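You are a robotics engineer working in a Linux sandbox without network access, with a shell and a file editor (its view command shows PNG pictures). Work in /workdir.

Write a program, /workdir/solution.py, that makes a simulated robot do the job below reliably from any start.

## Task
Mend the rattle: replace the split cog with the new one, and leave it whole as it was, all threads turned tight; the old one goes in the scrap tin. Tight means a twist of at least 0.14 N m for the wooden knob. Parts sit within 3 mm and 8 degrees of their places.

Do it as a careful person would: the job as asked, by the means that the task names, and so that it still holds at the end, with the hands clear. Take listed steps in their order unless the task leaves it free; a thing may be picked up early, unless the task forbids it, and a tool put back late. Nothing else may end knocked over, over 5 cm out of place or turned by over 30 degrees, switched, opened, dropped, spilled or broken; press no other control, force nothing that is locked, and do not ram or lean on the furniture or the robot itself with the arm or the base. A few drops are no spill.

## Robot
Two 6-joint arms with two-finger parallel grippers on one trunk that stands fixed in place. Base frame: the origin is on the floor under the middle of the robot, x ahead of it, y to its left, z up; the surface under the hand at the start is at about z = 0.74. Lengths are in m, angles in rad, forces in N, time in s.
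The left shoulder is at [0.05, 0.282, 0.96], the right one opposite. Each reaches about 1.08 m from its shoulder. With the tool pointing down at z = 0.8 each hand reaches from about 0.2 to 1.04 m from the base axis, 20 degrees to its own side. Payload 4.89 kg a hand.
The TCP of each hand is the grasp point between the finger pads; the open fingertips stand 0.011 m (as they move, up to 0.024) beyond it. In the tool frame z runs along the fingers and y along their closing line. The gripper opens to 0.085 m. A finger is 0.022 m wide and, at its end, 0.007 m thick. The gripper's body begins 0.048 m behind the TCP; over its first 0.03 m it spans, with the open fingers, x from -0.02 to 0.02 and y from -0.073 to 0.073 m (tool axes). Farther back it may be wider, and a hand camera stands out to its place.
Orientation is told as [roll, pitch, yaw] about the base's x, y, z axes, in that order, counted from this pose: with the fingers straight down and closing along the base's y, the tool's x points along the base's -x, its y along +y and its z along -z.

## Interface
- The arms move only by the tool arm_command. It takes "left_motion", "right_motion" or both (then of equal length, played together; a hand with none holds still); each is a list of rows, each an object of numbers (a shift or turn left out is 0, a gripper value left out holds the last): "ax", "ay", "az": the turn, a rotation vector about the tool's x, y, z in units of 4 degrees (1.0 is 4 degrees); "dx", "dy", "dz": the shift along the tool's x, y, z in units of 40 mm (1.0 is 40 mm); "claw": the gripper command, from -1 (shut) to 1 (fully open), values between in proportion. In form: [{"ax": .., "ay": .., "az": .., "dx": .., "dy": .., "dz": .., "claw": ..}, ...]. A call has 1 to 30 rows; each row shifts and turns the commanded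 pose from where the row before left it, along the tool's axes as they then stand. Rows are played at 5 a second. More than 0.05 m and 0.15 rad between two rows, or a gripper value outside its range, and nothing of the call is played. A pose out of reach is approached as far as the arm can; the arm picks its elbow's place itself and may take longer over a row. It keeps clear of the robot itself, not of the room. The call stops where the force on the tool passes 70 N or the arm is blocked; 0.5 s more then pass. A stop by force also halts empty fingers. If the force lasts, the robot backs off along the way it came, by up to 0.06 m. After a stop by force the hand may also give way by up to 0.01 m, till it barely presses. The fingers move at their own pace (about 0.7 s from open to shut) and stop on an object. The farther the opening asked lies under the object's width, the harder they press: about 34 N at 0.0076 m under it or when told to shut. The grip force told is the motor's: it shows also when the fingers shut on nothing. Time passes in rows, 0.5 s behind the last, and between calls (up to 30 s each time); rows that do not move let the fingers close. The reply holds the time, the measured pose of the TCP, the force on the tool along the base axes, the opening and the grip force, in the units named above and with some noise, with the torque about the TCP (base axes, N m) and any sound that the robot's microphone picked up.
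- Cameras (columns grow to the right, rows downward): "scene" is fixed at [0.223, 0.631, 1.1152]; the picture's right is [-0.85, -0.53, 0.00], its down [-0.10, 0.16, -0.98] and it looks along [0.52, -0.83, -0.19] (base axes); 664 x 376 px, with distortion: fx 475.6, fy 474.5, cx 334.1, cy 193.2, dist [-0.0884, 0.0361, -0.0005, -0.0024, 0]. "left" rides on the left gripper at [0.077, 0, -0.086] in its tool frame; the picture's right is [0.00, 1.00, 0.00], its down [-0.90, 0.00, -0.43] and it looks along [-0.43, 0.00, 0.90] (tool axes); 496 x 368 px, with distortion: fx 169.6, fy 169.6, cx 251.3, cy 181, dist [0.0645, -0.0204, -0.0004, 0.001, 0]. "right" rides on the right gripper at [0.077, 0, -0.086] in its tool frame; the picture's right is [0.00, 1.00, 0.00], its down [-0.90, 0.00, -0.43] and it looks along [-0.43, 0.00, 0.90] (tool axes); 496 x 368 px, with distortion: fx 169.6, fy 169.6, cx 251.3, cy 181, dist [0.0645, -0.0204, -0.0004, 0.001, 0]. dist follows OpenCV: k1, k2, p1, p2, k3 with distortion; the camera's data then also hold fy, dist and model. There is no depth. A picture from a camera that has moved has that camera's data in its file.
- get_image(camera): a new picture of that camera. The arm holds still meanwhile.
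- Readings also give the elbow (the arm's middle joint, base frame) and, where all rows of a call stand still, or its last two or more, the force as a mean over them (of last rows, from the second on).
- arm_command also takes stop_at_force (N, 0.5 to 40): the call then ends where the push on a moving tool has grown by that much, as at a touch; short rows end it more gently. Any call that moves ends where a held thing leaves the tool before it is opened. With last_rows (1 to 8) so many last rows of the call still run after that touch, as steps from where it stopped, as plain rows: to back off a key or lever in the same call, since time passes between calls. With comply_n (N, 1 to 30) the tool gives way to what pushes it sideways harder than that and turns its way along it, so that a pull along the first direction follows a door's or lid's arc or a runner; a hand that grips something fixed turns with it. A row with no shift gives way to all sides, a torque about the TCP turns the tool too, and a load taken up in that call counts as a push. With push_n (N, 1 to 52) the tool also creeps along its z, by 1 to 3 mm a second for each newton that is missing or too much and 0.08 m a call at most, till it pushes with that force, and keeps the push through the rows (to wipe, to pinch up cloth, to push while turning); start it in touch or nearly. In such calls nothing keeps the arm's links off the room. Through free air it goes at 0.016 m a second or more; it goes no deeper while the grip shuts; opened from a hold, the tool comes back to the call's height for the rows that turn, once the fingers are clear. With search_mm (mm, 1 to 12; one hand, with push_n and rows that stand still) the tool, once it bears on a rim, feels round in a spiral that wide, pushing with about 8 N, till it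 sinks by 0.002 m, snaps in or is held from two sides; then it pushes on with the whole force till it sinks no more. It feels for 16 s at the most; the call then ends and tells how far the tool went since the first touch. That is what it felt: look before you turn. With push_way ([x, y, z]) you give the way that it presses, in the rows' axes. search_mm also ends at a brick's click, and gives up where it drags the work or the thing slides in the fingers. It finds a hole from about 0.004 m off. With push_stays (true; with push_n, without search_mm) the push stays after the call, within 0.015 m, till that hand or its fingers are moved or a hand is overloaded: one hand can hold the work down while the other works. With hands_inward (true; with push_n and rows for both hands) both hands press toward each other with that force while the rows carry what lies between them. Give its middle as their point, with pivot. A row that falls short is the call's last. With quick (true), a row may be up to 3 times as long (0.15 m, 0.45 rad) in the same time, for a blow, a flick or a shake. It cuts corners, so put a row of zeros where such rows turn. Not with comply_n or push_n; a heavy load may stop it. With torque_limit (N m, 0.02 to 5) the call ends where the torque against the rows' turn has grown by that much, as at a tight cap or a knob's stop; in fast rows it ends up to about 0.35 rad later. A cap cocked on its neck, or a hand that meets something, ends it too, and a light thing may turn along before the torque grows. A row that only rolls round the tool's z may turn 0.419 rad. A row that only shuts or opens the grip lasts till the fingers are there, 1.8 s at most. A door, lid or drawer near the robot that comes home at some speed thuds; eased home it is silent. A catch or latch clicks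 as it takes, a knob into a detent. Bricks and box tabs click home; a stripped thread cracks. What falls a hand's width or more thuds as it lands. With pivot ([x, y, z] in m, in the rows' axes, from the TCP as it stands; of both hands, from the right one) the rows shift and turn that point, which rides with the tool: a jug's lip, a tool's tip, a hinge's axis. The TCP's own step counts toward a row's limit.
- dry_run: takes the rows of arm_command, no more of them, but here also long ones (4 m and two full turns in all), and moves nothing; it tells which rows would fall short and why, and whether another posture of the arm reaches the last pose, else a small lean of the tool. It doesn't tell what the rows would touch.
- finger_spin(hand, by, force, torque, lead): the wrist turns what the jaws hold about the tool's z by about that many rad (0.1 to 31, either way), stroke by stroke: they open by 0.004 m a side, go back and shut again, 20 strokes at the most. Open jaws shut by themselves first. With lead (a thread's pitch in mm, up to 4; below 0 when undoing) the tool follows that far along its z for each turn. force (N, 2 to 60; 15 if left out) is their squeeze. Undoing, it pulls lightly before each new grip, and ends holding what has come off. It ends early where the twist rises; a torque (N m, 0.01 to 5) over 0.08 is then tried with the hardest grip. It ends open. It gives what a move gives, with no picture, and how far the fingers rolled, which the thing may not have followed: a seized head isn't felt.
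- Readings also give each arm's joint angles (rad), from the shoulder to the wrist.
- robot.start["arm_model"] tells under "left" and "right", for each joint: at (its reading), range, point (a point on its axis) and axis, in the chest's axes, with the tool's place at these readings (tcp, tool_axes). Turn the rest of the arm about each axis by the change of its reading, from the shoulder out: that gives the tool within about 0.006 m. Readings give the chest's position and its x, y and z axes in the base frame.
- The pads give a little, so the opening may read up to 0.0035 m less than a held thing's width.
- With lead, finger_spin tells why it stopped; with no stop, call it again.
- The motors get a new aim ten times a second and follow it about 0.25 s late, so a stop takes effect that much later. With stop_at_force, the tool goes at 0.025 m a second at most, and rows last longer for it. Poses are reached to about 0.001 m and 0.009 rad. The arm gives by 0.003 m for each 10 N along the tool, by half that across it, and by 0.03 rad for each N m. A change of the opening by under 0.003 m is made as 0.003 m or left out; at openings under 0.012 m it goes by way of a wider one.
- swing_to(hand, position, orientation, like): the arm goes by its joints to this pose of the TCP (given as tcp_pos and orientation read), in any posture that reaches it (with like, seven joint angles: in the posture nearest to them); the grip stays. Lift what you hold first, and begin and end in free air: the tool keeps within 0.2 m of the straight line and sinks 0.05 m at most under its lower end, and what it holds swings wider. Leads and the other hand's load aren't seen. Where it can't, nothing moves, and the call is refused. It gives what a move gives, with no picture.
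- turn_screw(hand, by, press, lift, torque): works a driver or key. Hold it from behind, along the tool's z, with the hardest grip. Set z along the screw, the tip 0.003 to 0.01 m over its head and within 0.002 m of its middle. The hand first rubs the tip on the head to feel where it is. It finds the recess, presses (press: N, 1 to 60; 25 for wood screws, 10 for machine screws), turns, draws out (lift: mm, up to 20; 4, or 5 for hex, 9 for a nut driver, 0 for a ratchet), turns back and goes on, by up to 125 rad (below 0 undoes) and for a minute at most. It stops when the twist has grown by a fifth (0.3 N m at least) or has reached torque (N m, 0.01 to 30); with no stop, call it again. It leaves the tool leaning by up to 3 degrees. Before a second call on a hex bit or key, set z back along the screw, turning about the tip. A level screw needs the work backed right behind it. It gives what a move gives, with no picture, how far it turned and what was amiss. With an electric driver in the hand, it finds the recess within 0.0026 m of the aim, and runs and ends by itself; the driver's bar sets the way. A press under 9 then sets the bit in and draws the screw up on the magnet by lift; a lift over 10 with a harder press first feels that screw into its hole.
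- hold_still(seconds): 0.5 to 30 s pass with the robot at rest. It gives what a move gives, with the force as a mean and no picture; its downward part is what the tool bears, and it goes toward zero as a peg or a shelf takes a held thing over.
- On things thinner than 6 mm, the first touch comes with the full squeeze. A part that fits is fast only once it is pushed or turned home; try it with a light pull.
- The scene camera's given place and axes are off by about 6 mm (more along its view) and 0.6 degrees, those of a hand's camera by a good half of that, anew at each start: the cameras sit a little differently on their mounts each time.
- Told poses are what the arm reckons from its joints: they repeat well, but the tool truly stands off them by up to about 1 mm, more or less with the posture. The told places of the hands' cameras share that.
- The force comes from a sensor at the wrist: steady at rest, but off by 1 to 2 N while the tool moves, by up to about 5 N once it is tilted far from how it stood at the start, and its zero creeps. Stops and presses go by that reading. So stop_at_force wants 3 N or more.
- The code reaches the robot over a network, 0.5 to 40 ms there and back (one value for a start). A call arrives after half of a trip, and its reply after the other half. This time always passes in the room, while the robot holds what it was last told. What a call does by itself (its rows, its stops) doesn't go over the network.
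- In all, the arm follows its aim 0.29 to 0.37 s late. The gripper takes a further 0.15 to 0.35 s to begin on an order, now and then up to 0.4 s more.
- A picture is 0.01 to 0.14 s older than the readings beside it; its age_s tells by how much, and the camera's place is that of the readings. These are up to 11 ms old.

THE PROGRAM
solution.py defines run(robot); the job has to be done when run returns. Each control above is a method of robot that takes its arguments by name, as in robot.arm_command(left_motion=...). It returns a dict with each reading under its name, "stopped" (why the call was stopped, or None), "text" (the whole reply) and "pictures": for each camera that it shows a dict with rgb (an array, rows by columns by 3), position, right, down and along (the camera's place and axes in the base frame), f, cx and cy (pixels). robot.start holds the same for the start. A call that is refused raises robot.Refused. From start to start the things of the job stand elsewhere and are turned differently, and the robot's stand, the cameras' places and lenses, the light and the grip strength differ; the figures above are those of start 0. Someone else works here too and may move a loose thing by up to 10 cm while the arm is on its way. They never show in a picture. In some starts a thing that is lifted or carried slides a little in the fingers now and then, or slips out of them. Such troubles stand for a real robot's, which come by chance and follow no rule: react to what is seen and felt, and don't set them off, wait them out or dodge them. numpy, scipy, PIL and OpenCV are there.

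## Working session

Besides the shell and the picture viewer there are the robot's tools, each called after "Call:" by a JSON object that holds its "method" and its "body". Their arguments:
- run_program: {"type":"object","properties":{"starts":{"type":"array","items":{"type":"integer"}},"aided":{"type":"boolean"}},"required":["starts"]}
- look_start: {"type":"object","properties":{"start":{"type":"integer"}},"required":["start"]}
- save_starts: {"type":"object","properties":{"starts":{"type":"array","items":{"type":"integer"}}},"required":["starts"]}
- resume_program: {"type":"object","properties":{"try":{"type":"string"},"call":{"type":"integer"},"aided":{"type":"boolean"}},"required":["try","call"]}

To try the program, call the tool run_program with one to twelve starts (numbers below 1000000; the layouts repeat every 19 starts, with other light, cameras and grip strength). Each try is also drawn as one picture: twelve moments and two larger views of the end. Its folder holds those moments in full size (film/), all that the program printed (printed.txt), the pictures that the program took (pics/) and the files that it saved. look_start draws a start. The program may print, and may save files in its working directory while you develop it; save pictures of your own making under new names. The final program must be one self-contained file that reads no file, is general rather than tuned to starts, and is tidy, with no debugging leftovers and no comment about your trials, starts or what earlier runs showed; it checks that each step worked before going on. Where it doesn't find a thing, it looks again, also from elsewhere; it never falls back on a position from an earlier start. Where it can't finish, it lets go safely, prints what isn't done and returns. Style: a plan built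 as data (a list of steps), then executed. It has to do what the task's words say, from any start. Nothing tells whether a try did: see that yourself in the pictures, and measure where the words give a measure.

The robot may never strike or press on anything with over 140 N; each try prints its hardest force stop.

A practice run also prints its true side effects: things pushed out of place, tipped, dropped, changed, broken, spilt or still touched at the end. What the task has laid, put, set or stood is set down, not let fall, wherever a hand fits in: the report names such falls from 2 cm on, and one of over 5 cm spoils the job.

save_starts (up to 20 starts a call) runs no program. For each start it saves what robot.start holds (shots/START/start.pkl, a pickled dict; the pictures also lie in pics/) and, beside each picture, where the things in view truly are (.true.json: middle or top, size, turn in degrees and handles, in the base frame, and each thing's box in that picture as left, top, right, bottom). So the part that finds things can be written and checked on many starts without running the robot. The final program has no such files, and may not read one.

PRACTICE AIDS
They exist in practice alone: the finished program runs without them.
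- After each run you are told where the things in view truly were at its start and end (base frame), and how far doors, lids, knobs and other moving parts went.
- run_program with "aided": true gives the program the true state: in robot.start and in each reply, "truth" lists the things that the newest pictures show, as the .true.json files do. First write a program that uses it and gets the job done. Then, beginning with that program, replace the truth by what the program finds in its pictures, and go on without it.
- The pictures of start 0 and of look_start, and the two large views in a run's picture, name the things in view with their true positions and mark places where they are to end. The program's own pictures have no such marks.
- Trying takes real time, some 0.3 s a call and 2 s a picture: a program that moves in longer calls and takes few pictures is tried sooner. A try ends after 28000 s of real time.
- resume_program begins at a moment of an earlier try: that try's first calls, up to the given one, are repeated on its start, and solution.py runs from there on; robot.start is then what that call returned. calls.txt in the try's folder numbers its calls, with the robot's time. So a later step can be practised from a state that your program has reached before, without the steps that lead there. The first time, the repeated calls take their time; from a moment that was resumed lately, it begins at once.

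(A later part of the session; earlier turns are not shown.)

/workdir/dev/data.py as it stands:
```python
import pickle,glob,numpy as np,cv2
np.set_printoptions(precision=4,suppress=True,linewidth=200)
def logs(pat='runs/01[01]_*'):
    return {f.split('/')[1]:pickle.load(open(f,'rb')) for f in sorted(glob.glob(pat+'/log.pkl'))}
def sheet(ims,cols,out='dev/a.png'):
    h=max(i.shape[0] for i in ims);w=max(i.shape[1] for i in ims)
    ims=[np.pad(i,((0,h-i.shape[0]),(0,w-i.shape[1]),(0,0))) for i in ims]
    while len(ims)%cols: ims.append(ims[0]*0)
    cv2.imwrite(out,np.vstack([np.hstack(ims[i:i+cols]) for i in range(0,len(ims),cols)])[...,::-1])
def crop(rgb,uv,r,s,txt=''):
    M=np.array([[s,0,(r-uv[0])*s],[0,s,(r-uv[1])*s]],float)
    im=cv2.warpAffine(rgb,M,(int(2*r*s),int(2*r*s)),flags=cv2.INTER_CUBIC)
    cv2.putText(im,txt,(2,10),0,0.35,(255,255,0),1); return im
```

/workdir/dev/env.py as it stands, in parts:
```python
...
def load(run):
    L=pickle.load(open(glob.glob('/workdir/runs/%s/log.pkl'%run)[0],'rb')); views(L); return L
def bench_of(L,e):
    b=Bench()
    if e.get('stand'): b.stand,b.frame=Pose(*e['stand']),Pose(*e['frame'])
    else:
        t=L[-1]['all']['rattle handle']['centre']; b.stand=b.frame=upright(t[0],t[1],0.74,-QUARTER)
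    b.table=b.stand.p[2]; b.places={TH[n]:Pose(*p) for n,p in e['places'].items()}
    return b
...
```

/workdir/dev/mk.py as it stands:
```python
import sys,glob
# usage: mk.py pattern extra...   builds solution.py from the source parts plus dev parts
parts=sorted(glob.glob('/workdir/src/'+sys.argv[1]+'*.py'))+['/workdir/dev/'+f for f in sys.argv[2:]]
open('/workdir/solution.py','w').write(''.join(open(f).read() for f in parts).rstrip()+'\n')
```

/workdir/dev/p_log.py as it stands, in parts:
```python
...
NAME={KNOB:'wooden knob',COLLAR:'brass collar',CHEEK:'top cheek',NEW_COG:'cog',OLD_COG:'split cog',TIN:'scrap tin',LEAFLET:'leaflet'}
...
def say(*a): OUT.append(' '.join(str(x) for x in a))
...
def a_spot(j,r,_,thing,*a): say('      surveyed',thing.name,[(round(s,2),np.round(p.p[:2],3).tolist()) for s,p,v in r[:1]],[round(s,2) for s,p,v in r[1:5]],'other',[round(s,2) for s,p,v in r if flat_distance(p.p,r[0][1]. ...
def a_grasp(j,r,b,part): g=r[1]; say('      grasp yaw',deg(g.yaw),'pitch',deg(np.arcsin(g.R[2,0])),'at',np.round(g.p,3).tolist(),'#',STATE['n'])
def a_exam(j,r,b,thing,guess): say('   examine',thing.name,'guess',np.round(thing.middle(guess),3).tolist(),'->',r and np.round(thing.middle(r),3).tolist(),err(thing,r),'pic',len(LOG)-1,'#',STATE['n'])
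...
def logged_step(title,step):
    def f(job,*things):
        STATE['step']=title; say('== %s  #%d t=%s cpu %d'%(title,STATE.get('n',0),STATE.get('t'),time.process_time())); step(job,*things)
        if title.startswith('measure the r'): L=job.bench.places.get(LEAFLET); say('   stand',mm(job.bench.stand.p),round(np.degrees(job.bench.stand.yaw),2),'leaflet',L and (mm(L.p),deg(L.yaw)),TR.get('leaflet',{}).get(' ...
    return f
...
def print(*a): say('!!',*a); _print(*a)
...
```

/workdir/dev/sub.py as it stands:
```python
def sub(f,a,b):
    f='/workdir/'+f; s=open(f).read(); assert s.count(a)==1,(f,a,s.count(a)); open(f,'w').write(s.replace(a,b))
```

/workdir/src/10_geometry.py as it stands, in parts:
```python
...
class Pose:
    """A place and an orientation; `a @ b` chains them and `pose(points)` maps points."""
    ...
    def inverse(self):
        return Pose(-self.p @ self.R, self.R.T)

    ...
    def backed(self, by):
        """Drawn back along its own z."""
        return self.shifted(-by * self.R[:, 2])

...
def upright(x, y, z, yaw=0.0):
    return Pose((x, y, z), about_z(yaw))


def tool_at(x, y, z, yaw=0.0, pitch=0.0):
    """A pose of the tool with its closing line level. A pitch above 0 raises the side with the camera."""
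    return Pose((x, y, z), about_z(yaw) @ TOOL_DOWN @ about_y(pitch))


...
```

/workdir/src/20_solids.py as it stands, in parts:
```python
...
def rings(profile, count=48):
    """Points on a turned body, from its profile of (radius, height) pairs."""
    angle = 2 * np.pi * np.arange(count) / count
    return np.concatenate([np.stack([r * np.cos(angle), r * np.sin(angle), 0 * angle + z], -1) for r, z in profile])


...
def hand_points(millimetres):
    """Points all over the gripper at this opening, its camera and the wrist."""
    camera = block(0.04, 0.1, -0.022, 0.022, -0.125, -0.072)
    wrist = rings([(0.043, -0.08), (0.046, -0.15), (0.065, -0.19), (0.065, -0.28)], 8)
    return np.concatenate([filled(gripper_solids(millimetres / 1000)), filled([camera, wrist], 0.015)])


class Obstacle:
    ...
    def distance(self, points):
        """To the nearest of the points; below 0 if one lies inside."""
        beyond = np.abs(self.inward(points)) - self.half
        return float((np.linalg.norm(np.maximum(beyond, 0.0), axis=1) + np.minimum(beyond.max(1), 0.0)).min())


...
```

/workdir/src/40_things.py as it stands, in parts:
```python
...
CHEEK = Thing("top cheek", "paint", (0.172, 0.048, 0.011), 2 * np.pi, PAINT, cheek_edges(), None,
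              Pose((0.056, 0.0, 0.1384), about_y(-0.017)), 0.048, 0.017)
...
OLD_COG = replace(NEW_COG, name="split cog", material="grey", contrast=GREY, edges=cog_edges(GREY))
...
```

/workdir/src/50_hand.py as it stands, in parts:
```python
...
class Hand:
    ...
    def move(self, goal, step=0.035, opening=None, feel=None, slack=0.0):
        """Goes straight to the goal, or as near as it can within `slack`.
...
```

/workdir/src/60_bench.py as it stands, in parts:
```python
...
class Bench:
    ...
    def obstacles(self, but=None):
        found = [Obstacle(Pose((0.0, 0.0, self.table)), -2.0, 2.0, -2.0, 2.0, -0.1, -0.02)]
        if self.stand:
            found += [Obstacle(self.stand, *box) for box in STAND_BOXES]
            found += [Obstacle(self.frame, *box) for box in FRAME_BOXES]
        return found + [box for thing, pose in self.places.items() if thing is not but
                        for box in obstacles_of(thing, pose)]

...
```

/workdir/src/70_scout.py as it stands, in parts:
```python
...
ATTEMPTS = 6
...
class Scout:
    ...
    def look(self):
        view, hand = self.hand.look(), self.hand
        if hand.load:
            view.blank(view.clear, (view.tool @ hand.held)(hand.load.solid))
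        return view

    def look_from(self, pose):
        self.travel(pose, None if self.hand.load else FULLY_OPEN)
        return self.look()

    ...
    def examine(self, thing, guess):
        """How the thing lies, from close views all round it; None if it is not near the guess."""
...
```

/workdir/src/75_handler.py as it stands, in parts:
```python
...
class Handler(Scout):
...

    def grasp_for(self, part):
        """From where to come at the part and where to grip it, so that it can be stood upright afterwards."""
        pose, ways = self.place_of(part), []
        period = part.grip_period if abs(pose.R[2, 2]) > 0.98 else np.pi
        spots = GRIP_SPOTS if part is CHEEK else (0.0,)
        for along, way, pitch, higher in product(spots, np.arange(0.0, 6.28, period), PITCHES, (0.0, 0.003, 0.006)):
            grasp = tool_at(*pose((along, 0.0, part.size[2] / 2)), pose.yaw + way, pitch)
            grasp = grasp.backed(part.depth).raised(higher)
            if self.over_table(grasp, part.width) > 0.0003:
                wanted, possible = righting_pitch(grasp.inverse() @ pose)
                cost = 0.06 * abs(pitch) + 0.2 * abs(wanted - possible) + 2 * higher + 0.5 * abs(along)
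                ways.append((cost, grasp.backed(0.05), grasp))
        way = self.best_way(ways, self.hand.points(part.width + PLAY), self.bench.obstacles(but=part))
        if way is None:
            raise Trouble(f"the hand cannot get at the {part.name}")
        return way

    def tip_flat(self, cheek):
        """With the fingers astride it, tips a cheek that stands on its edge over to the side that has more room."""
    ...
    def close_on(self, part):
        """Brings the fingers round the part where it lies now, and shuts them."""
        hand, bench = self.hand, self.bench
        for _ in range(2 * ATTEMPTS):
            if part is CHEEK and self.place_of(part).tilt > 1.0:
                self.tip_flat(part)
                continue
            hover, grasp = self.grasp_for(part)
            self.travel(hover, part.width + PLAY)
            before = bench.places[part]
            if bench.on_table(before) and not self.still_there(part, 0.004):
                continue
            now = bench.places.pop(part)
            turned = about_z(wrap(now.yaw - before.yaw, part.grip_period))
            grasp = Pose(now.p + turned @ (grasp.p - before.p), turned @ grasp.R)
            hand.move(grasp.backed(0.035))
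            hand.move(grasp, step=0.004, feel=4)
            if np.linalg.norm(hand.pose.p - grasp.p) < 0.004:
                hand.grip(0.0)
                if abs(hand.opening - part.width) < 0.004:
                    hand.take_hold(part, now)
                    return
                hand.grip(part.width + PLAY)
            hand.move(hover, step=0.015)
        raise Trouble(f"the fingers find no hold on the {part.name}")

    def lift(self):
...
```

Call:
{"method": "run_program", "body": {"starts": [77,83,84,85,86,87,88,89], "aided": true}}

```text
start 77: the program ran to its end; ended at 1126 s after 485 calls; force stops 0; side effects: none; picture: runs/022_start77/film.png
truly, at the start (base frame, m): rattle frame middle [0.65, 0.089, 0.864], turned -90.0 degrees; cog middle [0.512, 0.034, 0.753], turned 63.0 degrees; top cheek middle [0.65, 0.089, 0.884], turned -90.0 degrees; brass collar middle [0.65, 0.145, 0.893], turned -90.0 degrees; wooden knob middle [0.65, 0.145, 0.914], turned -90.0 degrees; split cog middle [0.65, 0.145, 0.864], turned -90.0 degrees; scrap tin top [0.63, -0.24, 0.744], turned -90.0 degrees; rattle handle middle [0.65, 0.145, 0.831], turned -90.0 degrees; scrap tin middle [0.63, -0.24, 0.754], turned -90.0 degrees
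truly, at the end (base frame, m): rattle frame middle [0.65, 0.089, 0.864], turned -89.0 degrees; rattle tongue middle [0.65, 0.068, 0.863], turned -89.0 degrees; cog middle [0.65, 0.145, 0.864], turned 180.0 degrees; top cheek middle [0.65, 0.089, 0.884], turned -89.0 degrees; brass collar middle [0.65, 0.145, 0.893], turned -81.0 degrees; wooden knob middle [0.65, 0.145, 0.914], turned 179.0 degrees; split cog middle [0.631, -0.24, 0.757], turned 180.0 degrees; scrap tin top [0.63, -0.24, 0.744], turned -90.0 degrees; rattle handle middle [0.65, 0.145, 0.831], turned -88.0 degrees
Lost the wooden knob (made-up slip); looking for it.
Lost the top cheek (made-up slip); looking for it.
Lost the new cog (made-up slip); looking for it.
Lost the new cog (it slipped out of the fingers); looking for it.
The rattle is mended.

start 83: the program ran to its end; ended at 908 s after 316 calls; force stops 0; side effects: none; picture: runs/022_start83/film.png
truly, at the start (base frame, m): rattle frame middle [0.6, 0.139, 0.864], turned -90.0 degrees; rattle tongue middle [0.6, 0.118, 0.863], turned -90.0 degrees; cog middle [0.711, -0.043, 0.753], turned -127.0 degrees; top cheek middle [0.6, 0.139, 0.884], turned -90.0 degrees; brass collar middle [0.6, 0.195, 0.893], turned -90.0 degrees; wooden knob middle [0.6, 0.195, 0.914], turned -90.0 degrees; split cog middle [0.6, 0.195, 0.864], turned -90.0 degrees; scrap tin top [0.58, -0.19, 0.744], turned -90.0 degrees; rattle handle middle [0.6, 0.195, 0.831], turned -90.0 degrees; leaflet middle [0.893, 0.182, 0.873], turned -85.0 degrees; scrap tin middle [0.58, -0.19, 0.754], turned -90.0 degrees
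truly, at the end (base frame, m): rattle frame middle [0.6, 0.139, 0.864], turned -90.0 degrees; rattle tongue middle [0.601, 0.118, 0.863], turned -90.0 degrees; cog middle [0.6, 0.195, 0.864], turned 180.0 degrees; top cheek middle [0.6, 0.139, 0.884], turned -90.0 degrees; brass collar middle [0.6, 0.195, 0.893], turned -100.0 degrees; wooden knob middle [0.6, 0.195, 0.914], turned -108.0 degrees; split cog middle [0.58, -0.189, 0.757], turned -180.0 degrees; scrap tin top [0.58, -0.19, 0.744], turned -90.0 degrees; rattle handle middle [0.6, 0.195, 0.831], turned -88.0 degrees
Lost the top cheek (made-up slip); looking for it.
Lost the new cog (made-up slip); looking for it.
Lost the brass collar (made-up slip); looking for it.
The rattle is mended.

start 84: the program ran to its end; ended at 865 s after 453 calls; force stops 0; side effects: rattle old cog was dropped, not set down; picture: runs/022_start84/film.png
truly, at the start (base frame, m): rattle frame middle [0.6, 0.139, 0.864], turned -90.0 degrees; rattle tongue middle [0.6, 0.118, 0.863], turned -90.0 degrees; cog middle [0.632, -0.042, 0.753], turned 174.0 degrees; top cheek middle [0.6, 0.139, 0.884], turned -90.0 degrees; brass collar middle [0.6, 0.195, 0.893], turned -90.0 degrees; wooden knob middle [0.6, 0.195, 0.914], turned -90.0 degrees; split cog middle [0.6, 0.195, 0.864], turned -90.0 degrees; scrap tin top [0.502, -0.151, 0.744], turned -169.0 degrees; rattle handle middle [0.6, 0.195, 0.831], turned -90.0 degrees; scrap tin middle [0.502, -0.151, 0.754], turned -169.0 degrees; leaflet middle [0.828, 0.219, 0.873], turned -84.0 degrees
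truly, at the end (base frame, m): rattle frame middle [0.6, 0.14, 0.864], turned -90.0 degrees; rattle tongue middle [0.599, 0.118, 0.863], turned -90.0 degrees; cog middle [0.632, -0.042, 0.753], turned 174.0 degrees; top cheek middle [0.55, 0.545, 0.745], turned -180.0 degrees; brass collar middle [0.57, 0.385, 0.745], turned -89.0 degrees; wooden knob middle [0.55, 0.306, 0.753], turned -133.0 degrees; split cog middle [0.545, 0.012, 0.753], turned -178.0 degrees; scrap tin top [0.502, -0.151, 0.744], turned -169.0 degrees; rattle handle middle [0.6, 0.195, 0.831], turned -89.0 degrees; leaflet middle [0.828, 0.219, 0.873], turned -84.0 degrees
Lost the wooden knob (made-up slip); looking for it.
Lost the split cog (made-up slip); looking for it.
Could not put the split cog in the scrap tin: the fingers find no hold on the split cog.
Not done: put the split cog in the scrap tin; fit the new cog; fit the top cheek; fit the collar; screw the knob on tight; take the hand away

start 85: the program ran to its end; ended at 946 s after 341 calls; force stops 0; side effects: none; picture: runs/022_start85/film.png
truly, at the start (base frame, m): rattle frame middle [0.75, 0.139, 0.864], turned -90.0 degrees; cog middle [0.871, 0.173, 0.753], turned -36.0 degrees; top cheek middle [0.75, 0.139, 0.884], turned -90.0 degrees; brass collar middle [0.75, 0.195, 0.893], turned -90.0 degrees; wooden knob middle [0.75, 0.195, 0.914], turned -90.0 degrees; split cog middle [0.75, 0.195, 0.864], turned -90.0 degrees; scrap tin top [0.73, -0.19, 0.744], turned -90.0 degrees; scrap tin middle [0.73, -0.19, 0.754], turned -90.0 degrees
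truly, at the end (base frame, m): rattle frame middle [0.751, 0.139, 0.864], turned -90.0 degrees; rattle tongue middle [0.751, 0.118, 0.863], turned -90.0 degrees; cog middle [0.751, 0.195, 0.864], turned 0.0 degrees; top cheek middle [0.751, 0.139, 0.884], turned -90.0 degrees; brass collar middle [0.75, 0.195, 0.893], turned -38.0 degrees; wooden knob middle [0.75, 0.195, 0.914], turned -109.0 degrees; split cog middle [0.729, -0.187, 0.757], turned -180.0 degrees; scrap tin top [0.73, -0.19, 0.744], turned -90.0 degrees; rattle handle middle [0.75, 0.195, 0.831], turned -89.0 degrees
Lost the brass collar (made-up slip); looking for it.
Lost the top cheek (made-up slip); looking for it.
Lost the brass collar (made-up slip); looking for it.
The rattle is mended.

start 86: the program ran to its end; ended at 637 s after 355 calls; force stops 0; side effects: rattle old cog on the floor; rattle old cog was dropped, not set down; picture: runs/022_start86/film.png
truly, at the start (base frame, m): rattle frame middle [0.65, 0.139, 0.864], turned -90.0 degrees; cog middle [0.571, -0.032, 0.753], turned 176.0 degrees; top cheek middle [0.65, 0.139, 0.884], turned -90.0 degrees; brass collar middle [0.65, 0.195, 0.893], turned -90.0 degrees; wooden knob middle [0.65, 0.195, 0.914], turned -90.0 degrees; split cog middle [0.65, 0.195, 0.864], turned -90.0 degrees; scrap tin top [0.63, -0.19, 0.744], turned -90.0 degrees; rattle handle middle [0.65, 0.195, 0.831], turned -90.0 degrees; scrap tin middle [0.63, -0.19, 0.754], turned -90.0 degrees
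truly, at the end (base frame, m): rattle frame middle [0.65, 0.139, 0.864], turned -90.0 degrees; rattle tongue middle [0.651, 0.118, 0.863], turned -91.0 degrees; cog middle [0.571, -0.032, 0.753], turned 176.0 degrees; top cheek middle [0.66, 0.526, 0.745], turned 0.0 degrees; brass collar middle [0.58, 0.385, 0.745], turned -90.0 degrees; wooden knob middle [0.6, 0.306, 0.753], turned -115.0 degrees; split cog middle [-0.011, -0.548, 0.013], turned 70.0 degrees; scrap tin top [0.63, -0.19, 0.744], turned -90.0 degrees; rattle handle middle [0.65, 0.195, 0.831], turned -89.0 degrees
Lost the top cheek (made-up slip); looking for it.
Lost the split cog (made-up slip); looking for it.
Could not put the split cog in the scrap tin: the split cog is nowhere to be seen.
Not done: put the split cog in the scrap tin; fit the new cog; fit the top cheek; fit the collar; screw the knob on tight; take the hand away

start 87: the program ran to its end; ended at 675 s after 737 calls; force stops 0; side effects: rattle old cog on the floor; rattle old cog was dropped, not set down; picture: runs/022_start87/film.png
truly, at the start (base frame, m): rattle frame middle [0.55, 0.039, 0.864], turned -90.0 degrees; rattle tongue middle [0.55, 0.018, 0.863], turned -90.0 degrees; cog middle [0.516, 0.209, 0.753], turned -133.0 degrees; top cheek middle [0.55, 0.039, 0.884], turned -90.0 degrees; brass collar middle [0.55, 0.095, 0.893], turned -90.0 degrees; wooden knob middle [0.55, 0.095, 0.914], turned -90.0 degrees; split cog middle [0.55, 0.095, 0.864], turned -90.0 degrees; scrap tin top [0.49, -0.257, 0.744], turned -103.0 degrees; rattle handle middle [0.55, 0.095, 0.831], turned -90.0 degrees; scrap tin middle [0.49, -0.257, 0.754], turned -103.0 degrees; leaflet middle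 [0.892, 0.155, 0.873], turned -81.0 degrees
truly, at the end (base frame, m): rattle frame middle [0.55, 0.039, 0.864], turned -90.0 degrees; rattle tongue middle [0.551, 0.018, 0.863], turned -92.0 degrees; cog middle [0.516, 0.209, 0.753], turned -133.0 degrees; top cheek middle [0.58, 0.425, 0.745], turned -180.0 degrees; brass collar middle [0.44, 0.145, 0.745], turned -94.0 degrees; wooden knob middle [0.481, 0.305, 0.753], turned -90.0 degrees; split cog middle [-0.452, -0.564, 0.013], turned -122.0 degrees; scrap tin top [0.49, -0.257, 0.744], turned -103.0 degrees; rattle handle middle [0.55, 0.095, 0.831], turned -89.0 degrees
Lost the brass collar (made-up slip); looking for it.
Lost the top cheek (made-up slip); looking for it.
Lost the split cog (made-up slip); looking for it.
Could not put the split cog in the scrap tin: the split cog is nowhere to be seen.
Not done: put the split cog in the scrap tin; fit the new cog; fit the top cheek; fit the collar; screw the knob on tight; take the hand away

start 88: the program ran to its end; ended at 1044 s after 396 calls; force stops 0; side effects: none; picture: runs/022_start88/film.png
truly, at the start (base frame, m): rattle frame middle [0.65, 0.139, 0.864], turned -90.0 degrees; rattle tongue middle [0.65, 0.118, 0.863], turned -90.0 degrees; cog middle [0.575, 0.31, 0.753], turned -77.0 degrees; top cheek middle [0.65, 0.139, 0.884], turned -90.0 degrees; brass collar middle [0.65, 0.195, 0.893], turned -90.0 degrees; wooden knob middle [0.65, 0.195, 0.914], turned -90.0 degrees; split cog middle [0.65, 0.195, 0.864], turned -90.0 degrees; scrap tin top [0.63, -0.19, 0.744], turned -90.0 degrees; scrap tin middle [0.63, -0.19, 0.754], turned -90.0 degrees; rattle handle middle [0.65, 0.195, 0.831],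 turned -90.0 degrees
truly, at the end (base frame, m): rattle frame middle [0.651, 0.139, 0.864], turned -90.0 degrees; rattle tongue middle [0.652, 0.118, 0.863], turned -91.0 degrees; cog middle [0.65, 0.195, 0.864], turned 0.0 degrees; top cheek middle [0.651, 0.139, 0.884], turned -90.0 degrees; brass collar middle [0.65, 0.194, 0.893], turned -96.0 degrees; wooden knob middle [0.65, 0.195, 0.914], turned -88.0 degrees; split cog middle [0.631, -0.189, 0.757], turned 45.0 degrees; scrap tin top [0.63, -0.19, 0.744], turned -90.0 degrees; rattle handle middle [0.65, 0.195, 0.831], turned -88.0 degrees
Lost the split cog (made-up slip); looking for it.
Lost the top cheek (made-up slip); looking for it.
Lost the top cheek (it slipped out of the fingers); looking for it.
Lost the brass collar (made-up slip); looking for it.
The rattle is mended.

start 89: the program ran to its end; ended at 423 s after 126 calls; force stops 0; side effects: rattle old cog was dropped, not set down; picture: runs/022_start89/film.png
truly, at the start (base frame, m): rattle frame middle [0.7, 0.089, 0.864], turned -90.0 degrees; rattle tongue middle [0.7, 0.068, 0.863], turned -90.0 degrees; cog middle [0.787, 0.177, 0.753], turned 134.0 degrees; top cheek middle [0.7, 0.089, 0.884], turned -90.0 degrees; brass collar middle [0.7, 0.145, 0.893], turned -90.0 degrees; wooden knob middle [0.7, 0.145, 0.914], turned -90.0 degrees; split cog middle [0.7, 0.145, 0.864], turned -90.0 degrees; scrap tin top [0.586, -0.008, 0.744], turned -114.0 degrees; rattle handle middle [0.7, 0.145, 0.831], turned -90.0 degrees; scrap tin middle [0.586, -0.008, 0.754], turned -114.0 degrees
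truly, at the end (base frame, m): rattle frame middle [0.7, 0.089, 0.864], turned -90.0 degrees; rattle tongue middle [0.701, 0.067, 0.863], turned -92.0 degrees; cog middle [0.787, 0.177, 0.753], turned 134.0 degrees; top cheek middle [0.652, 0.495, 0.745], turned -180.0 degrees; brass collar middle [0.63, 0.335, 0.745], turned -90.0 degrees; wooden knob middle [0.649, 0.255, 0.753], turned -120.0 degrees; split cog middle [0.634, 0.08, 0.765], turned 98.0 degrees; scrap tin top [0.586, -0.008, 0.744], turned -114.0 degrees; rattle handle middle [0.7, 0.145, 0.831], turned -89.0 degrees
Lost the split cog (made-up slip); looking for it.
Could not put the split cog in the scrap tin: the hand cannot get at the split cog.
Not done: put the split cog in the scrap tin; fit the new cog; fit the top cheek; fit the collar; screw the knob on tight; take the hand away
```

```bash
cd /workdir && for f in runs/01[5-9]*/trace.txt runs/02*/trace.txt; do grep -B4 -A4 "it slipped out" $f | grep -E "slipped|left the tool|#[0-9]+ arm_command|examine|^==" | cut -c1-260 | sed "s|^|$(echo $f | cut -d/ -f2) |"; done | head -70
```

```text
018_start12     #125 arm_command {} p [0.5988, 0.5646, 0.9095] F [0.5, -0.8, -0.4] w 0.0263 ['stopped in row 4 (left hand): the held thing left the tool; the commanded pose is now the measured one']
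018_start12 !! Lost the top cheek (it slipped out of the fingers); looking for it.
018_start12    examine top cheek guess [0.599, 0.547, 0.75] -> [0.599, 0.55, 0.746] err [-0.4, -0.2, 0.9] tilt 0/0 pic 27 # 157
018_start56     #74 arm_command {'stop_at_force': 3} p [0.7607, 0.5263, 0.7697] F [0.0, -0.1, 0.2] w 0.048 ['touch']
018_start56 == put the split cog in the scrap tin  #76 t=334.9 cpu 6
018_start56     #85 arm_command {} p [0.7498, 0.1961, 0.9647] F [1.3, -0.1, -0.3] w 0.0387 ['stopped in row 3 (left hand): the held thing left the tool; the commanded pose is now the measured one']
018_start56 !! Lost the split cog (it slipped out of the fingers); looking for it.
018_start57     #133 arm_command {'stop_at_force': 20} p [0.7094, 0.4259, 0.7918] F [-0.4, 0.0, 0.1] w 0.0352 ['stopped in row 7 (left hand): the held thing left the tool; the commanded pose is now the measured one']
018_start57 !! Lost the top cheek (it slipped out of the fingers); looking for it.
018_start57    examine top cheek guess [0.709, 0.423, 0.75] -> [0.71, 0.426, 0.745] err [-0.4, -0.0, 0.4] tilt 0/0 pic 27 # 165
020_start70     #229 arm_command {} p [0.5791, 0.1669, 0.8077] F [0.4, 0.1, -1.0] w 0.0374 ['stopped in row 3 (left hand): the held thing left the tool; the commanded pose is now the measured one']
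020_start70 !! Lost the top cheek (it slipped out of the fingers); looking for it.
020_start70    examine top cheek guess [0.583, 0.165, 0.75] -> [0.581, 0.167, 0.746] err [0.2, 0.6, 1.0] tilt 0/0 pic 62 # 263
020_start72     #242 arm_command {'stop_at_force': 5} p [0.6977, 0.089, 0.9067] F [0.3, 0.3, 0.1] w 0.048 ['touch']
020_start72     #247 arm_command {'stop_at_force': 5} p [0.6995, 0.0879, 0.9131] F [-0.5, 0.2, -1.0] w 0.048 ['touch']
020_start72     #250 arm_command {} p [0.6503, 0.5144, 0.9513] F [-0.1, -0.3, -0.4] w 0.0372 ['heard: thud', 'stopped in row 15 (left hand): the held thing left the tool; the commanded pose is now the measured one']
020_start72 !! Lost the top cheek (it slipped out of the fingers); looking for it.
020_start72    examine top cheek guess [0.657, 0.513, 0.75] -> [0.654, 0.514, 0.746] err [-0.7, -0.0, 0.7] tilt 0/0 pic 67 # 285
020_start72     #312 arm_command {'stop_at_force': 20} p [0.6496, 0.3552, 0.7901] F [0.0, -0.6, -0.7] w 0.0 ['stopped in row 6 (left hand): the held thing left the tool; the commanded pose is now the measured one']
020_start72 !! Lost the brass collar (it slipped out of the fingers); looking for it.
020_start72    examine brass collar guess [0.65, 0.35, 0.75] -> [0.649, 0.353, 0.745] err [-0.8, -0.8, 0.2] tilt 0/0 pic 86 # 349
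021_start72     #252 arm_command {} p [0.6614, 0.4253, 0.9578] F [0.2, 0.0, -0.6] w 0.0348 ['heard: thud', 'stopped in row 3 (left hand): the held thing left the tool; the commanded pose is now the measured one']
021_start72 !! Lost the top cheek (it slipped out of the fingers); looking for it.
021_start72    examine top cheek guess [0.657, 0.475, 0.75] -> [0.656, 0.478, 0.746] err [0.0, 0.0, 0.7] tilt 0/0 pic 65 # 287
021_start79     #223 arm_command {} p [0.6096, 0.425, 0.798] F [-1.0, -0.5, -0.2] w 0.0 ['stopped in row 1 (left hand): the held thing left the tool; the commanded pose is now the measured one']
021_start79 !! Lost the top cheek (it slipped out of the fingers); looking for it.
021_start79    examine top cheek guess [0.607, 0.425, 0.75] -> [0.608, 0.428, 0.745] err [0.1, -0.5, 0.0] tilt 0/0 pic 63 # 258
022_start77     #288 arm_command {} p [0.5141, 0.0321, 0.904] F [-0.1, 0.2, 0.1] w 0.0224 ['stopped in row 4 (left hand): the held thing left the tool; the commanded pose is now the measured one']
022_start77 !! Lost the new cog (it slipped out of the fingers); looking for it.
022_start77    examine new cog guess [0.515, 0.032, 0.765] -> None  pic 77 # 324
022_start88     #222 arm_command {'stop_at_force': 5} p [0.6511, 0.1391, 0.9245] F [-0.7, -0.3, -0.1] w 0.0292 ['stopped in row 11 (left hand): the held thing left the tool; the commanded pose is now the measured one']
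022_start88 !! Lost the top cheek (it slipped out of the fingers); looking for it.
022_start88    examine top cheek guess [0.648, 0.138, 0.886] -> [0.647, 0.139, 0.89] err [0.4, 0.3, 0.6] tilt 4/4 pic 63 # 257
```

```bash
cd /workdir && sed -n '/== put the split/,$p' runs/022_start84/trace.txt | cut -c1-200 | head -30; for s in 86 87 89; do sed -n '/== put the split/,$p' runs/022_start$s/trace.txt | cut -c1-200 | head -12; done;  sed -n '/== set the top/,/== put/p' runs/022_start77/trace.txt | cut -c1-200 | head -30
```

```text
== put the split cog in the scrap tin  #120 t=402.5 cpu 15
      grasp yaw 90 pitch 0 at [0.6, 0.195, 0.876] # 121
    #129 arm_command {} p [0.5416, -0.0093, 0.9578] F [0.6, 0.5, -0.1] w 0.0697 ['heard: thud']
DROP split cog at [0.542, -0.009, 0.958] # 129
!! Lost the split cog (made-up slip); looking for it.
      sight scrap tin [(0.85, 1.0)]
   still scrap tin True ('shift', [1.0, -0.2, 0.0]) err [-0.1, 0.4, 0.1] tilt 0/0 pic 24
      likeliest 9 [(0.94, [0.545, 0.01, 0.75]), (0.23, [0.49, 0.045, 0.93]), (0.22, [0.552, 0.05, 0.855])]
      likeliest 5 [(0.88, [0.545, 0.012, 0.762])]
   examine split cog guess [0.545, 0.01, 0.75] -> [0.545, 0.012, 0.753] err [0.3, 0.5, 0.1] tilt 0/0 pic 39 # 171
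      grasp yaw 38 pitch 0 at [0.545, 0.012, 0.765] # 172
      sight split cog [(0.79, 0.7)]
   still split cog False ('shift', [-0.7, -0.2, -0.0]) err [-0.3, 0.3, 0.1] tilt 0/0 pic 40
      grasp yaw 47 pitch 0 at [0.545, 0.012, 0.765] # 175
      sight split cog [(0.8, 0.2)]
   still split cog True ('shift', [-0.2, 0.2, -0.0]) err [-0.5, 0.5, 0.1] tilt 0/0 pic 41
    #179 arm_command {'stop_at_force': 4} p [0.5443, 0.0121, 0.7955] F [-0.4, -0.7, 0.7] w 0.0671 ['touch']
      likeliest 9 [(0.94, [0.545, 0.015, 0.765]), (0.24, [0.49, 0.045, 0.93]), (0.21, [0.555, 0.057, 0.87])]
      likeliest 5 [(0.89, [0.545, 0.012, 0.759])]
   examine split cog guess [0.545, 0.015, 0.765] -> [0.545, 0.013, 0.753] err [0.4, 0.7, 0.1] tilt 0/0 pic 55 # 218
      grasp yaw 49 pitch 0 at [0.545, 0.013, 0.765] # 219
      sight split cog [(0.76, 1.2)]
   still split cog True ('shift', [-1.1, -0.6, -0.0]) err [-0.6, 0.1, 0.1] tilt 0/0 pic 56
    #223 arm_command {'stop_at_force': 4} p [0.5447, 0.012, 0.7955] F [0.2, 0.1, 0.2] w 0.0671 ['touch']
      likeliest 9 [(0.94, [0.545, 0.015, 0.765]), (0.24, [0.49, 0.045, 0.93]), (0.21, [0.555, 0.057, 0.87])]
      likeliest 5 [(0.9, [0.545, 0.012, 0.762])]
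   examine split cog guess [0.545, 0.015, 0.765] -> [0.546, 0.013, 0.753] err [0.5, 0.7, 0.1] tilt 0/0 pic 70 # 262
      grasp yaw 30 pitch 0 at [0.546, 0.013, 0.765] # 263
      sight split cog [(0.81, 1.1)]
   still split cog False ('shift', [-1.1, -0.3, -0.0]) err [-0.6, 0.4, 0.1] tilt 0/0 pic 71
== put the split cog in the scrap tin  #122 t=429.7 cpu 19
      grasp yaw 90 pitch 0 at [0.65, 0.196, 0.876] # 123
    #131 arm_command {} p [0.641, 0.0181, 0.96] F [-0.3, 0.3, 0.2] w 0.0697 ['heard: thud']
DROP split cog at [0.641, 0.018, 0.96] # 131
!! Lost the split cog (made-up slip); looking for it.
    #132 arm_command {} p [0.641, 0.0181, 0.9599] F [-0.5, 0.3, 0.3] w 0.0624 ['heard: thud']
      sight scrap tin [(0.87, 0.9)]
   still scrap tin True ('shift', [-0.4, -0.8, 0.0]) err [0.7, 1.2, 0.5] tilt 0/0 pic 24
      likeliest 9 [(0.08, [0.335, -0.307, 0.75]), (0.06, [0.642, 0.193, 0.915]), (0.06, [0.232, -0.152, 0.75])]
      likeliest 5 [(0.14, [0.33, -0.324, 0.738])]
   examine split cog guess [0.335, -0.307, 0.75] -> None  pic 39 # 182
      likeliest 5 [(0.21, [0.66, 0.201, 0.915])]
== put the split cog in the scrap tin  #168 t=484.0 cpu 23
      grasp yaw -90 pitch 0 at [0.55, 0.095, 0.876] # 169
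    #177 arm_command {} p [0.5368, 0.0142, 0.9611] F [0.2, 0.1, -0.1] w 0.0696 ['heard: thud']
DROP split cog at [0.537, 0.014, 0.961] # 177
!! Lost the split cog (made-up slip); looking for it.
    #178 arm_command {} p [0.5368, 0.0142, 0.9611] F [0.0, 0.1, 0.2] w 0.0624 ['heard: thud, thud']
      sight scrap tin [(0.89, 0.6)]
   still scrap tin True ('shift', [-0.5, 0.2, -0.0]) err [0.7, 0.8, 0.3] tilt 0/0 pic 39
      likeliest 9 [(0.05, [0.548, 0.1, 0.915]), (0.03, [0.268, -0.12, 0.75]), (0.03, [0.925, -0.372, 0.855])]
      likeliest 5 [(0.1, [0.548, 0.095, 0.906])]
   examine split cog guess [0.548, 0.1, 0.915] -> None  pic 54 # 216
      likeliest 5 [(0.09, [0.285, -0.137, 0.771])]
== put the split cog in the scrap tin  #73 t=342.3 cpu 11
      grasp yaw 89 pitch 0 at [0.7, 0.144, 0.876] # 74
DROP split cog at [0.672, 0.107, 0.958] # 82
!! Lost the split cog (made-up slip); looking for it.
      sight scrap tin [(0.83, 1.3)]
   still scrap tin True ('shift', [1.3, -0.1, -0.0]) err [-0.3, -0.6, -0.2] tilt 0/0 pic 9
      likeliest 9 [(0.85, [0.633, 0.079, 0.765]), (0.15, [0.568, 0.084, 0.885]), (0.15, [0.598, 0.209, 0.93])]
      likeliest 5 [(0.71, [0.638, 0.079, 0.75])]
   examine split cog guess [0.633, 0.079, 0.765] -> [0.636, 0.077, 0.76] err [2.3, -3.5, -5.0] tilt 18/90 pic 24 # 124
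!! Could not put the split cog in the scrap tin: the hand cannot get at the split cog.
!! Not done: put the split cog in the scrap tin; fit the new cog; fit the top cheek; fit the collar; screw the knob on tight; take the hand away
end 126 422.8 cpu 17 dry 19
== set the top cheek aside  #144 t=431.2 cpu 17
      grasp yaw 90 pitch 0 at [0.65, 0.089, 0.901] # 145
    #153 arm_command {} p [0.6274, 0.2771, 0.9485] F [0.3, -0.5, 0.2] w 0.068 ['heard: thud']
DROP top cheek at [0.627, 0.277, 0.948] # 153
!! Lost the top cheek (made-up slip); looking for it.
      likeliest 9 [(0.91, [0.56, 0.235, 0.75]), (0.58, [0.558, 0.285, 0.75]), (0.56, [0.563, 0.185, 0.75])]
      likeliest 5 [(0.9, [0.56, 0.237, 0.75])]
   examine top cheek guess [0.56, 0.235, 0.75] -> [0.559, 0.238, 0.745] err [0.4, -0.4, 0.5] tilt 0/180 pic 42 # 191
      grasp yaw -86 pitch 0 at [0.562, 0.203, 0.762] # 192
      sight top cheek [(0.91, 0.1)]
   still top cheek True ('shift', [0.1, -0.0, 0.0]) err [0.4, -0.5, 0.5] tilt 0/180 pic 43
    #206 arm_command {'stop_at_force': 3} p [0.6353, 0.4947, 0.7625] F [-0.8, 0.5, 1.0] w 0.0481 ['touch']
== put the split cog in the scrap tin  #208 t=539.8 cpu 28
```

```bash
cd /workdir && sed -n '176,181p' runs/022_start84/calls.txt | cut -c1-300; sed -n '/== put the split/,$p' runs/022_start84/trace.txt | grep -E "grasp|touch" | cut -c1-200; ls runs/022_start84/film | head -20; cd dev; python - <<'E'
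from env import *
L=load('022_start84'); e=L[41]; b=bench_of(L,e)
g=tool_at(0.5445,0.012,0.7955,np.radians(47))
P=g(hand_points(67))
for o in b.obstacles(but=OLD_COG):
    d=o.distance(P)
    if d<0.03:
        beyond=np.abs(o.inward(P))-o.half; k=np.linalg.norm(np.maximum(beyond,0),axis=1).argmin()
        print(round(d,4),o.corners.min(0),o.corners.max(0),g.inverse()(P[k]))
E
```

```text
176 483.5 s arm_command
177 483.5 s get_image
178 484.8 s arm_command
179 486.0 s arm_command
180 487.4 s arm_command
181 490.2 s arm_command
      grasp yaw 90 pitch 0 at [0.6, 0.195, 0.876] # 121
      grasp yaw 38 pitch 0 at [0.545, 0.012, 0.765] # 172
      grasp yaw 47 pitch 0 at [0.545, 0.012, 0.765] # 175
    #179 arm_command {'stop_at_force': 4} p [0.5443, 0.0121, 0.7955] F [-0.4, -0.7, 0.7] w 0.0671 ['touch']
      grasp yaw 49 pitch 0 at [0.545, 0.013, 0.765] # 219
    #223 arm_command {'stop_at_force': 4} p [0.5447, 0.012, 0.7955] F [0.2, 0.1, 0.2] w 0.0671 ['touch']
      grasp yaw 30 pitch 0 at [0.546, 0.013, 0.765] # 263
      grasp yaw 47 pitch 0 at [0.544, 0.012, 0.765] # 266
    #270 arm_command {'stop_at_force': 4} p [0.5443, 0.0123, 0.7955] F [0.1, -0.2, 0.3] w 0.0671 ['touch']
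      grasp yaw 38 pitch 0 at [0.545, 0.012, 0.765] # 310
      grasp yaw 47 pitch 0 at [0.545, 0.012, 0.765] # 313
    #317 arm_command {'stop_at_force': 4} p [0.5444, 0.012, 0.7957] F [-0.6, -0.4, 0.6] w 0.0671 ['touch']
      grasp yaw 19 pitch 0 at [0.545, 0.013, 0.765] # 356
      grasp yaw 47 pitch 0 at [0.545, 0.012, 0.765] # 359
    #363 arm_command {'stop_at_force': 4} p [0.5444, 0.0122, 0.7955] F [0.4, -0.1, 0.3] w 0.0671 ['touch']
      grasp yaw 29 pitch 0 at [0.545, 0.013, 0.765] # 403
      grasp yaw 47 pitch 0 at [0.545, 0.012, 0.765] # 406
    #410 arm_command {'stop_at_force': 4} p [0.5449, 0.0121, 0.7956] F [-1.3, -0.1, 1.4] w 0.0671 ['touch']
      grasp yaw 19 pitch 0 at [0.545, 0.012, 0.765] # 449
00_0s.png
01_18s.png
02_40s.png
03_114s.png
04_262s.png
05_310s.png
06_388s.png
07_461s.png
08_539s.png
09_633s.png
10_743s.png
11_865s.png
0.0244 [0.5752 0.0528 0.8401] [0.6241 0.2251 0.8511] [-0.0293  0.0067 -0.0667]
0.0097 [0.5752 0.0528 0.8401] [0.6234 0.0931 0.8791] [-0.043  0.    -0.08 ]
0.0234 [0.5793 0.0688 0.8791] [0.6193 0.0771 0.8881] [-0.0435  0.0077 -0.0983]
```

View /workdir/runs/022_start84/film.png

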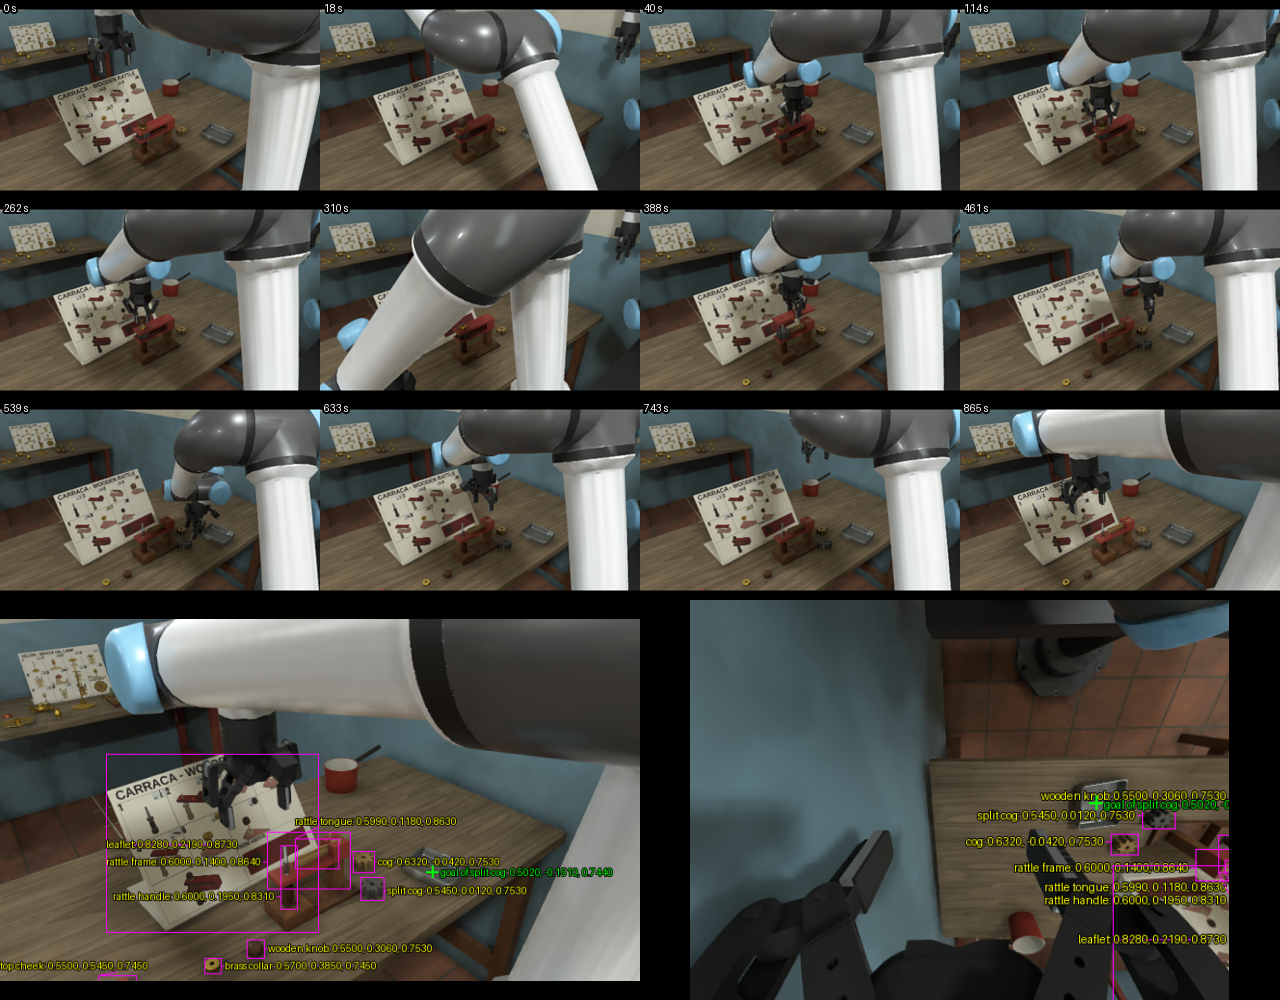

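```bash
cd /workdir && python - <<'E'
import sys; sys.path.insert(0,'dev')
from sub import sub
sub('src/20_solids.py',"rings([(0.043, -0.08), (0.046, -0.15), (0.065, -0.19), (0.065, -0.28)], 8)","rings([(0.055, -0.078), (0.055, -0.15), (0.065, -0.19), (0.065, -0.28)], 12)")
sub('src/75_handler.py','''    def grasp_for(self, part):
        """From where to come at the part and where to grip it, so that it can be stood upright afterwards."""
''','''    def grasp_for(self, part, failed):
        """From where to come at the part and where to grip it, so that it can be stood upright afterwards.

        Grasps like those that have `failed` come last.
        """
''')
sub('src/75_handler.py','''                ways.append((cost, grasp.backed(0.05), grasp))
''','''                cost += 0.05 * sum(np.abs(grasp.R - other.R).max() < 0.3 for other in failed)
                ways.append((cost, grasp.backed(0.05), grasp))
''')
sub('src/75_handler.py','''        hand, bench = self.hand, self.bench
        for _ in range(2 * ATTEMPTS):
            if part is CHEEK''','''        hand, bench, failed = self.hand, self.bench, []
        for _ in range(2 * ATTEMPTS):
            if part is CHEEK''')
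sub('src/75_handler.py',"self.grasp_for(part)","self.grasp_for(part, failed)")
sub('src/75_handler.py','''            hand.move(hover, step=0.015)
        raise''','''            hand.move(hover, step=0.015)
            failed.append(grasp)
        raise''')
sub('dev/p_log.py',"def a_grasp(j,r,b,part):","def a_grasp(j,r,b,part,*a):")
E
cd dev; python - <<'E'
from env import *
L=load('021_start77'); e=L[51]; print(e['n'],e['all']['top cheek'])
open('p_resume.py','w').write('''
def tip_test(job):
    b=job.bench; b.stand=b.frame=Pose(%r,%r); b.table=b.stand.p[2]
    TH={v:k for k,v in NAME.items()}
    b.places={TH[n]:Pose(*p) for n,p in %r.items()}
    job.look_from(tool_at(0.62,0,1.12)); job.hand.camera.mount=Pose(%r,%r)
    b.places[CHEEK]=job.examine(CHEEK,upright(0.712,0.187,0.76,np.radians(-13)))
    job.tip_flat(CHEEK); job.look(); say(TR['top cheek'],TR['rattle handle'])
PLAN=[('tip',logged_step('tip',tip_test))]
'''%(e['stand'][0].tolist(),e['stand'][1].tolist(),{n:(p[0].tolist(),p[1].tolist()) for n,p in e['places'].items()},e['mount'][0].tolist(),e['mount'][1].tolist()))
E
cd ..; python dev/mk.py '' p_log.py p_resume.py
```

```text
199 {'name': 'top cheek', 'centre': [0.711, 0.19, 0.764], 'size': [0.172, 0.048, 0.011], 'yaw': -12.0, 'tilt': 90, 'foot_top_z': [0.74, 0.788]}
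```

Call:
{"method": "resume_program", "body": {"try": "021_start77", "call": 199, "aided": true}}

```text
start 77: the program ran to its end; ended at 571 s after 29 calls; force stops 0; side effects: none; picture: runs/023_start77/film.png
truly, at the start (base frame, m): rattle frame middle [0.65, 0.089, 0.864], turned -90.0 degrees; cog middle [0.512, 0.034, 0.753], turned 63.0 degrees; top cheek middle [0.65, 0.089, 0.884], turned -90.0 degrees; brass collar middle [0.65, 0.145, 0.893], turned -90.0 degrees; wooden knob middle [0.65, 0.145, 0.914], turned -90.0 degrees; split cog middle [0.65, 0.145, 0.864], turned -90.0 degrees; scrap tin top [0.63, -0.24, 0.744], turned -90.0 degrees; rattle handle middle [0.65, 0.145, 0.831], turned -90.0 degrees; scrap tin middle [0.63, -0.24, 0.754], turned -90.0 degrees
truly, at the end (base frame, m): rattle frame middle [0.65, 0.088, 0.864], turned -90.0 degrees; rattle tongue middle [0.65, 0.067, 0.864], turned -90.0 degrees; cog middle [0.512, 0.034, 0.753], turned 63.0 degrees; top cheek middle [0.703, 0.212, 0.745], turned -18.0 degrees; brass collar middle [0.62, 0.336, 0.745], turned -90.0 degrees; wooden knob middle [0.6, 0.255, 0.753], turned 24.0 degrees; split cog middle [0.65, 0.144, 0.864], turned -89.0 degrees; rattle handle middle [0.65, 0.145, 0.832], turned -89.0 degrees; leaflet middle [0.91, 0.108, 0.873], turned -82.0 degrees
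The rattle is mended.
```

```bash
cd /workdir && python dev/mk.py '' p_log.py && awk 'length>120' src/*.py
```

```text
(no output)
```

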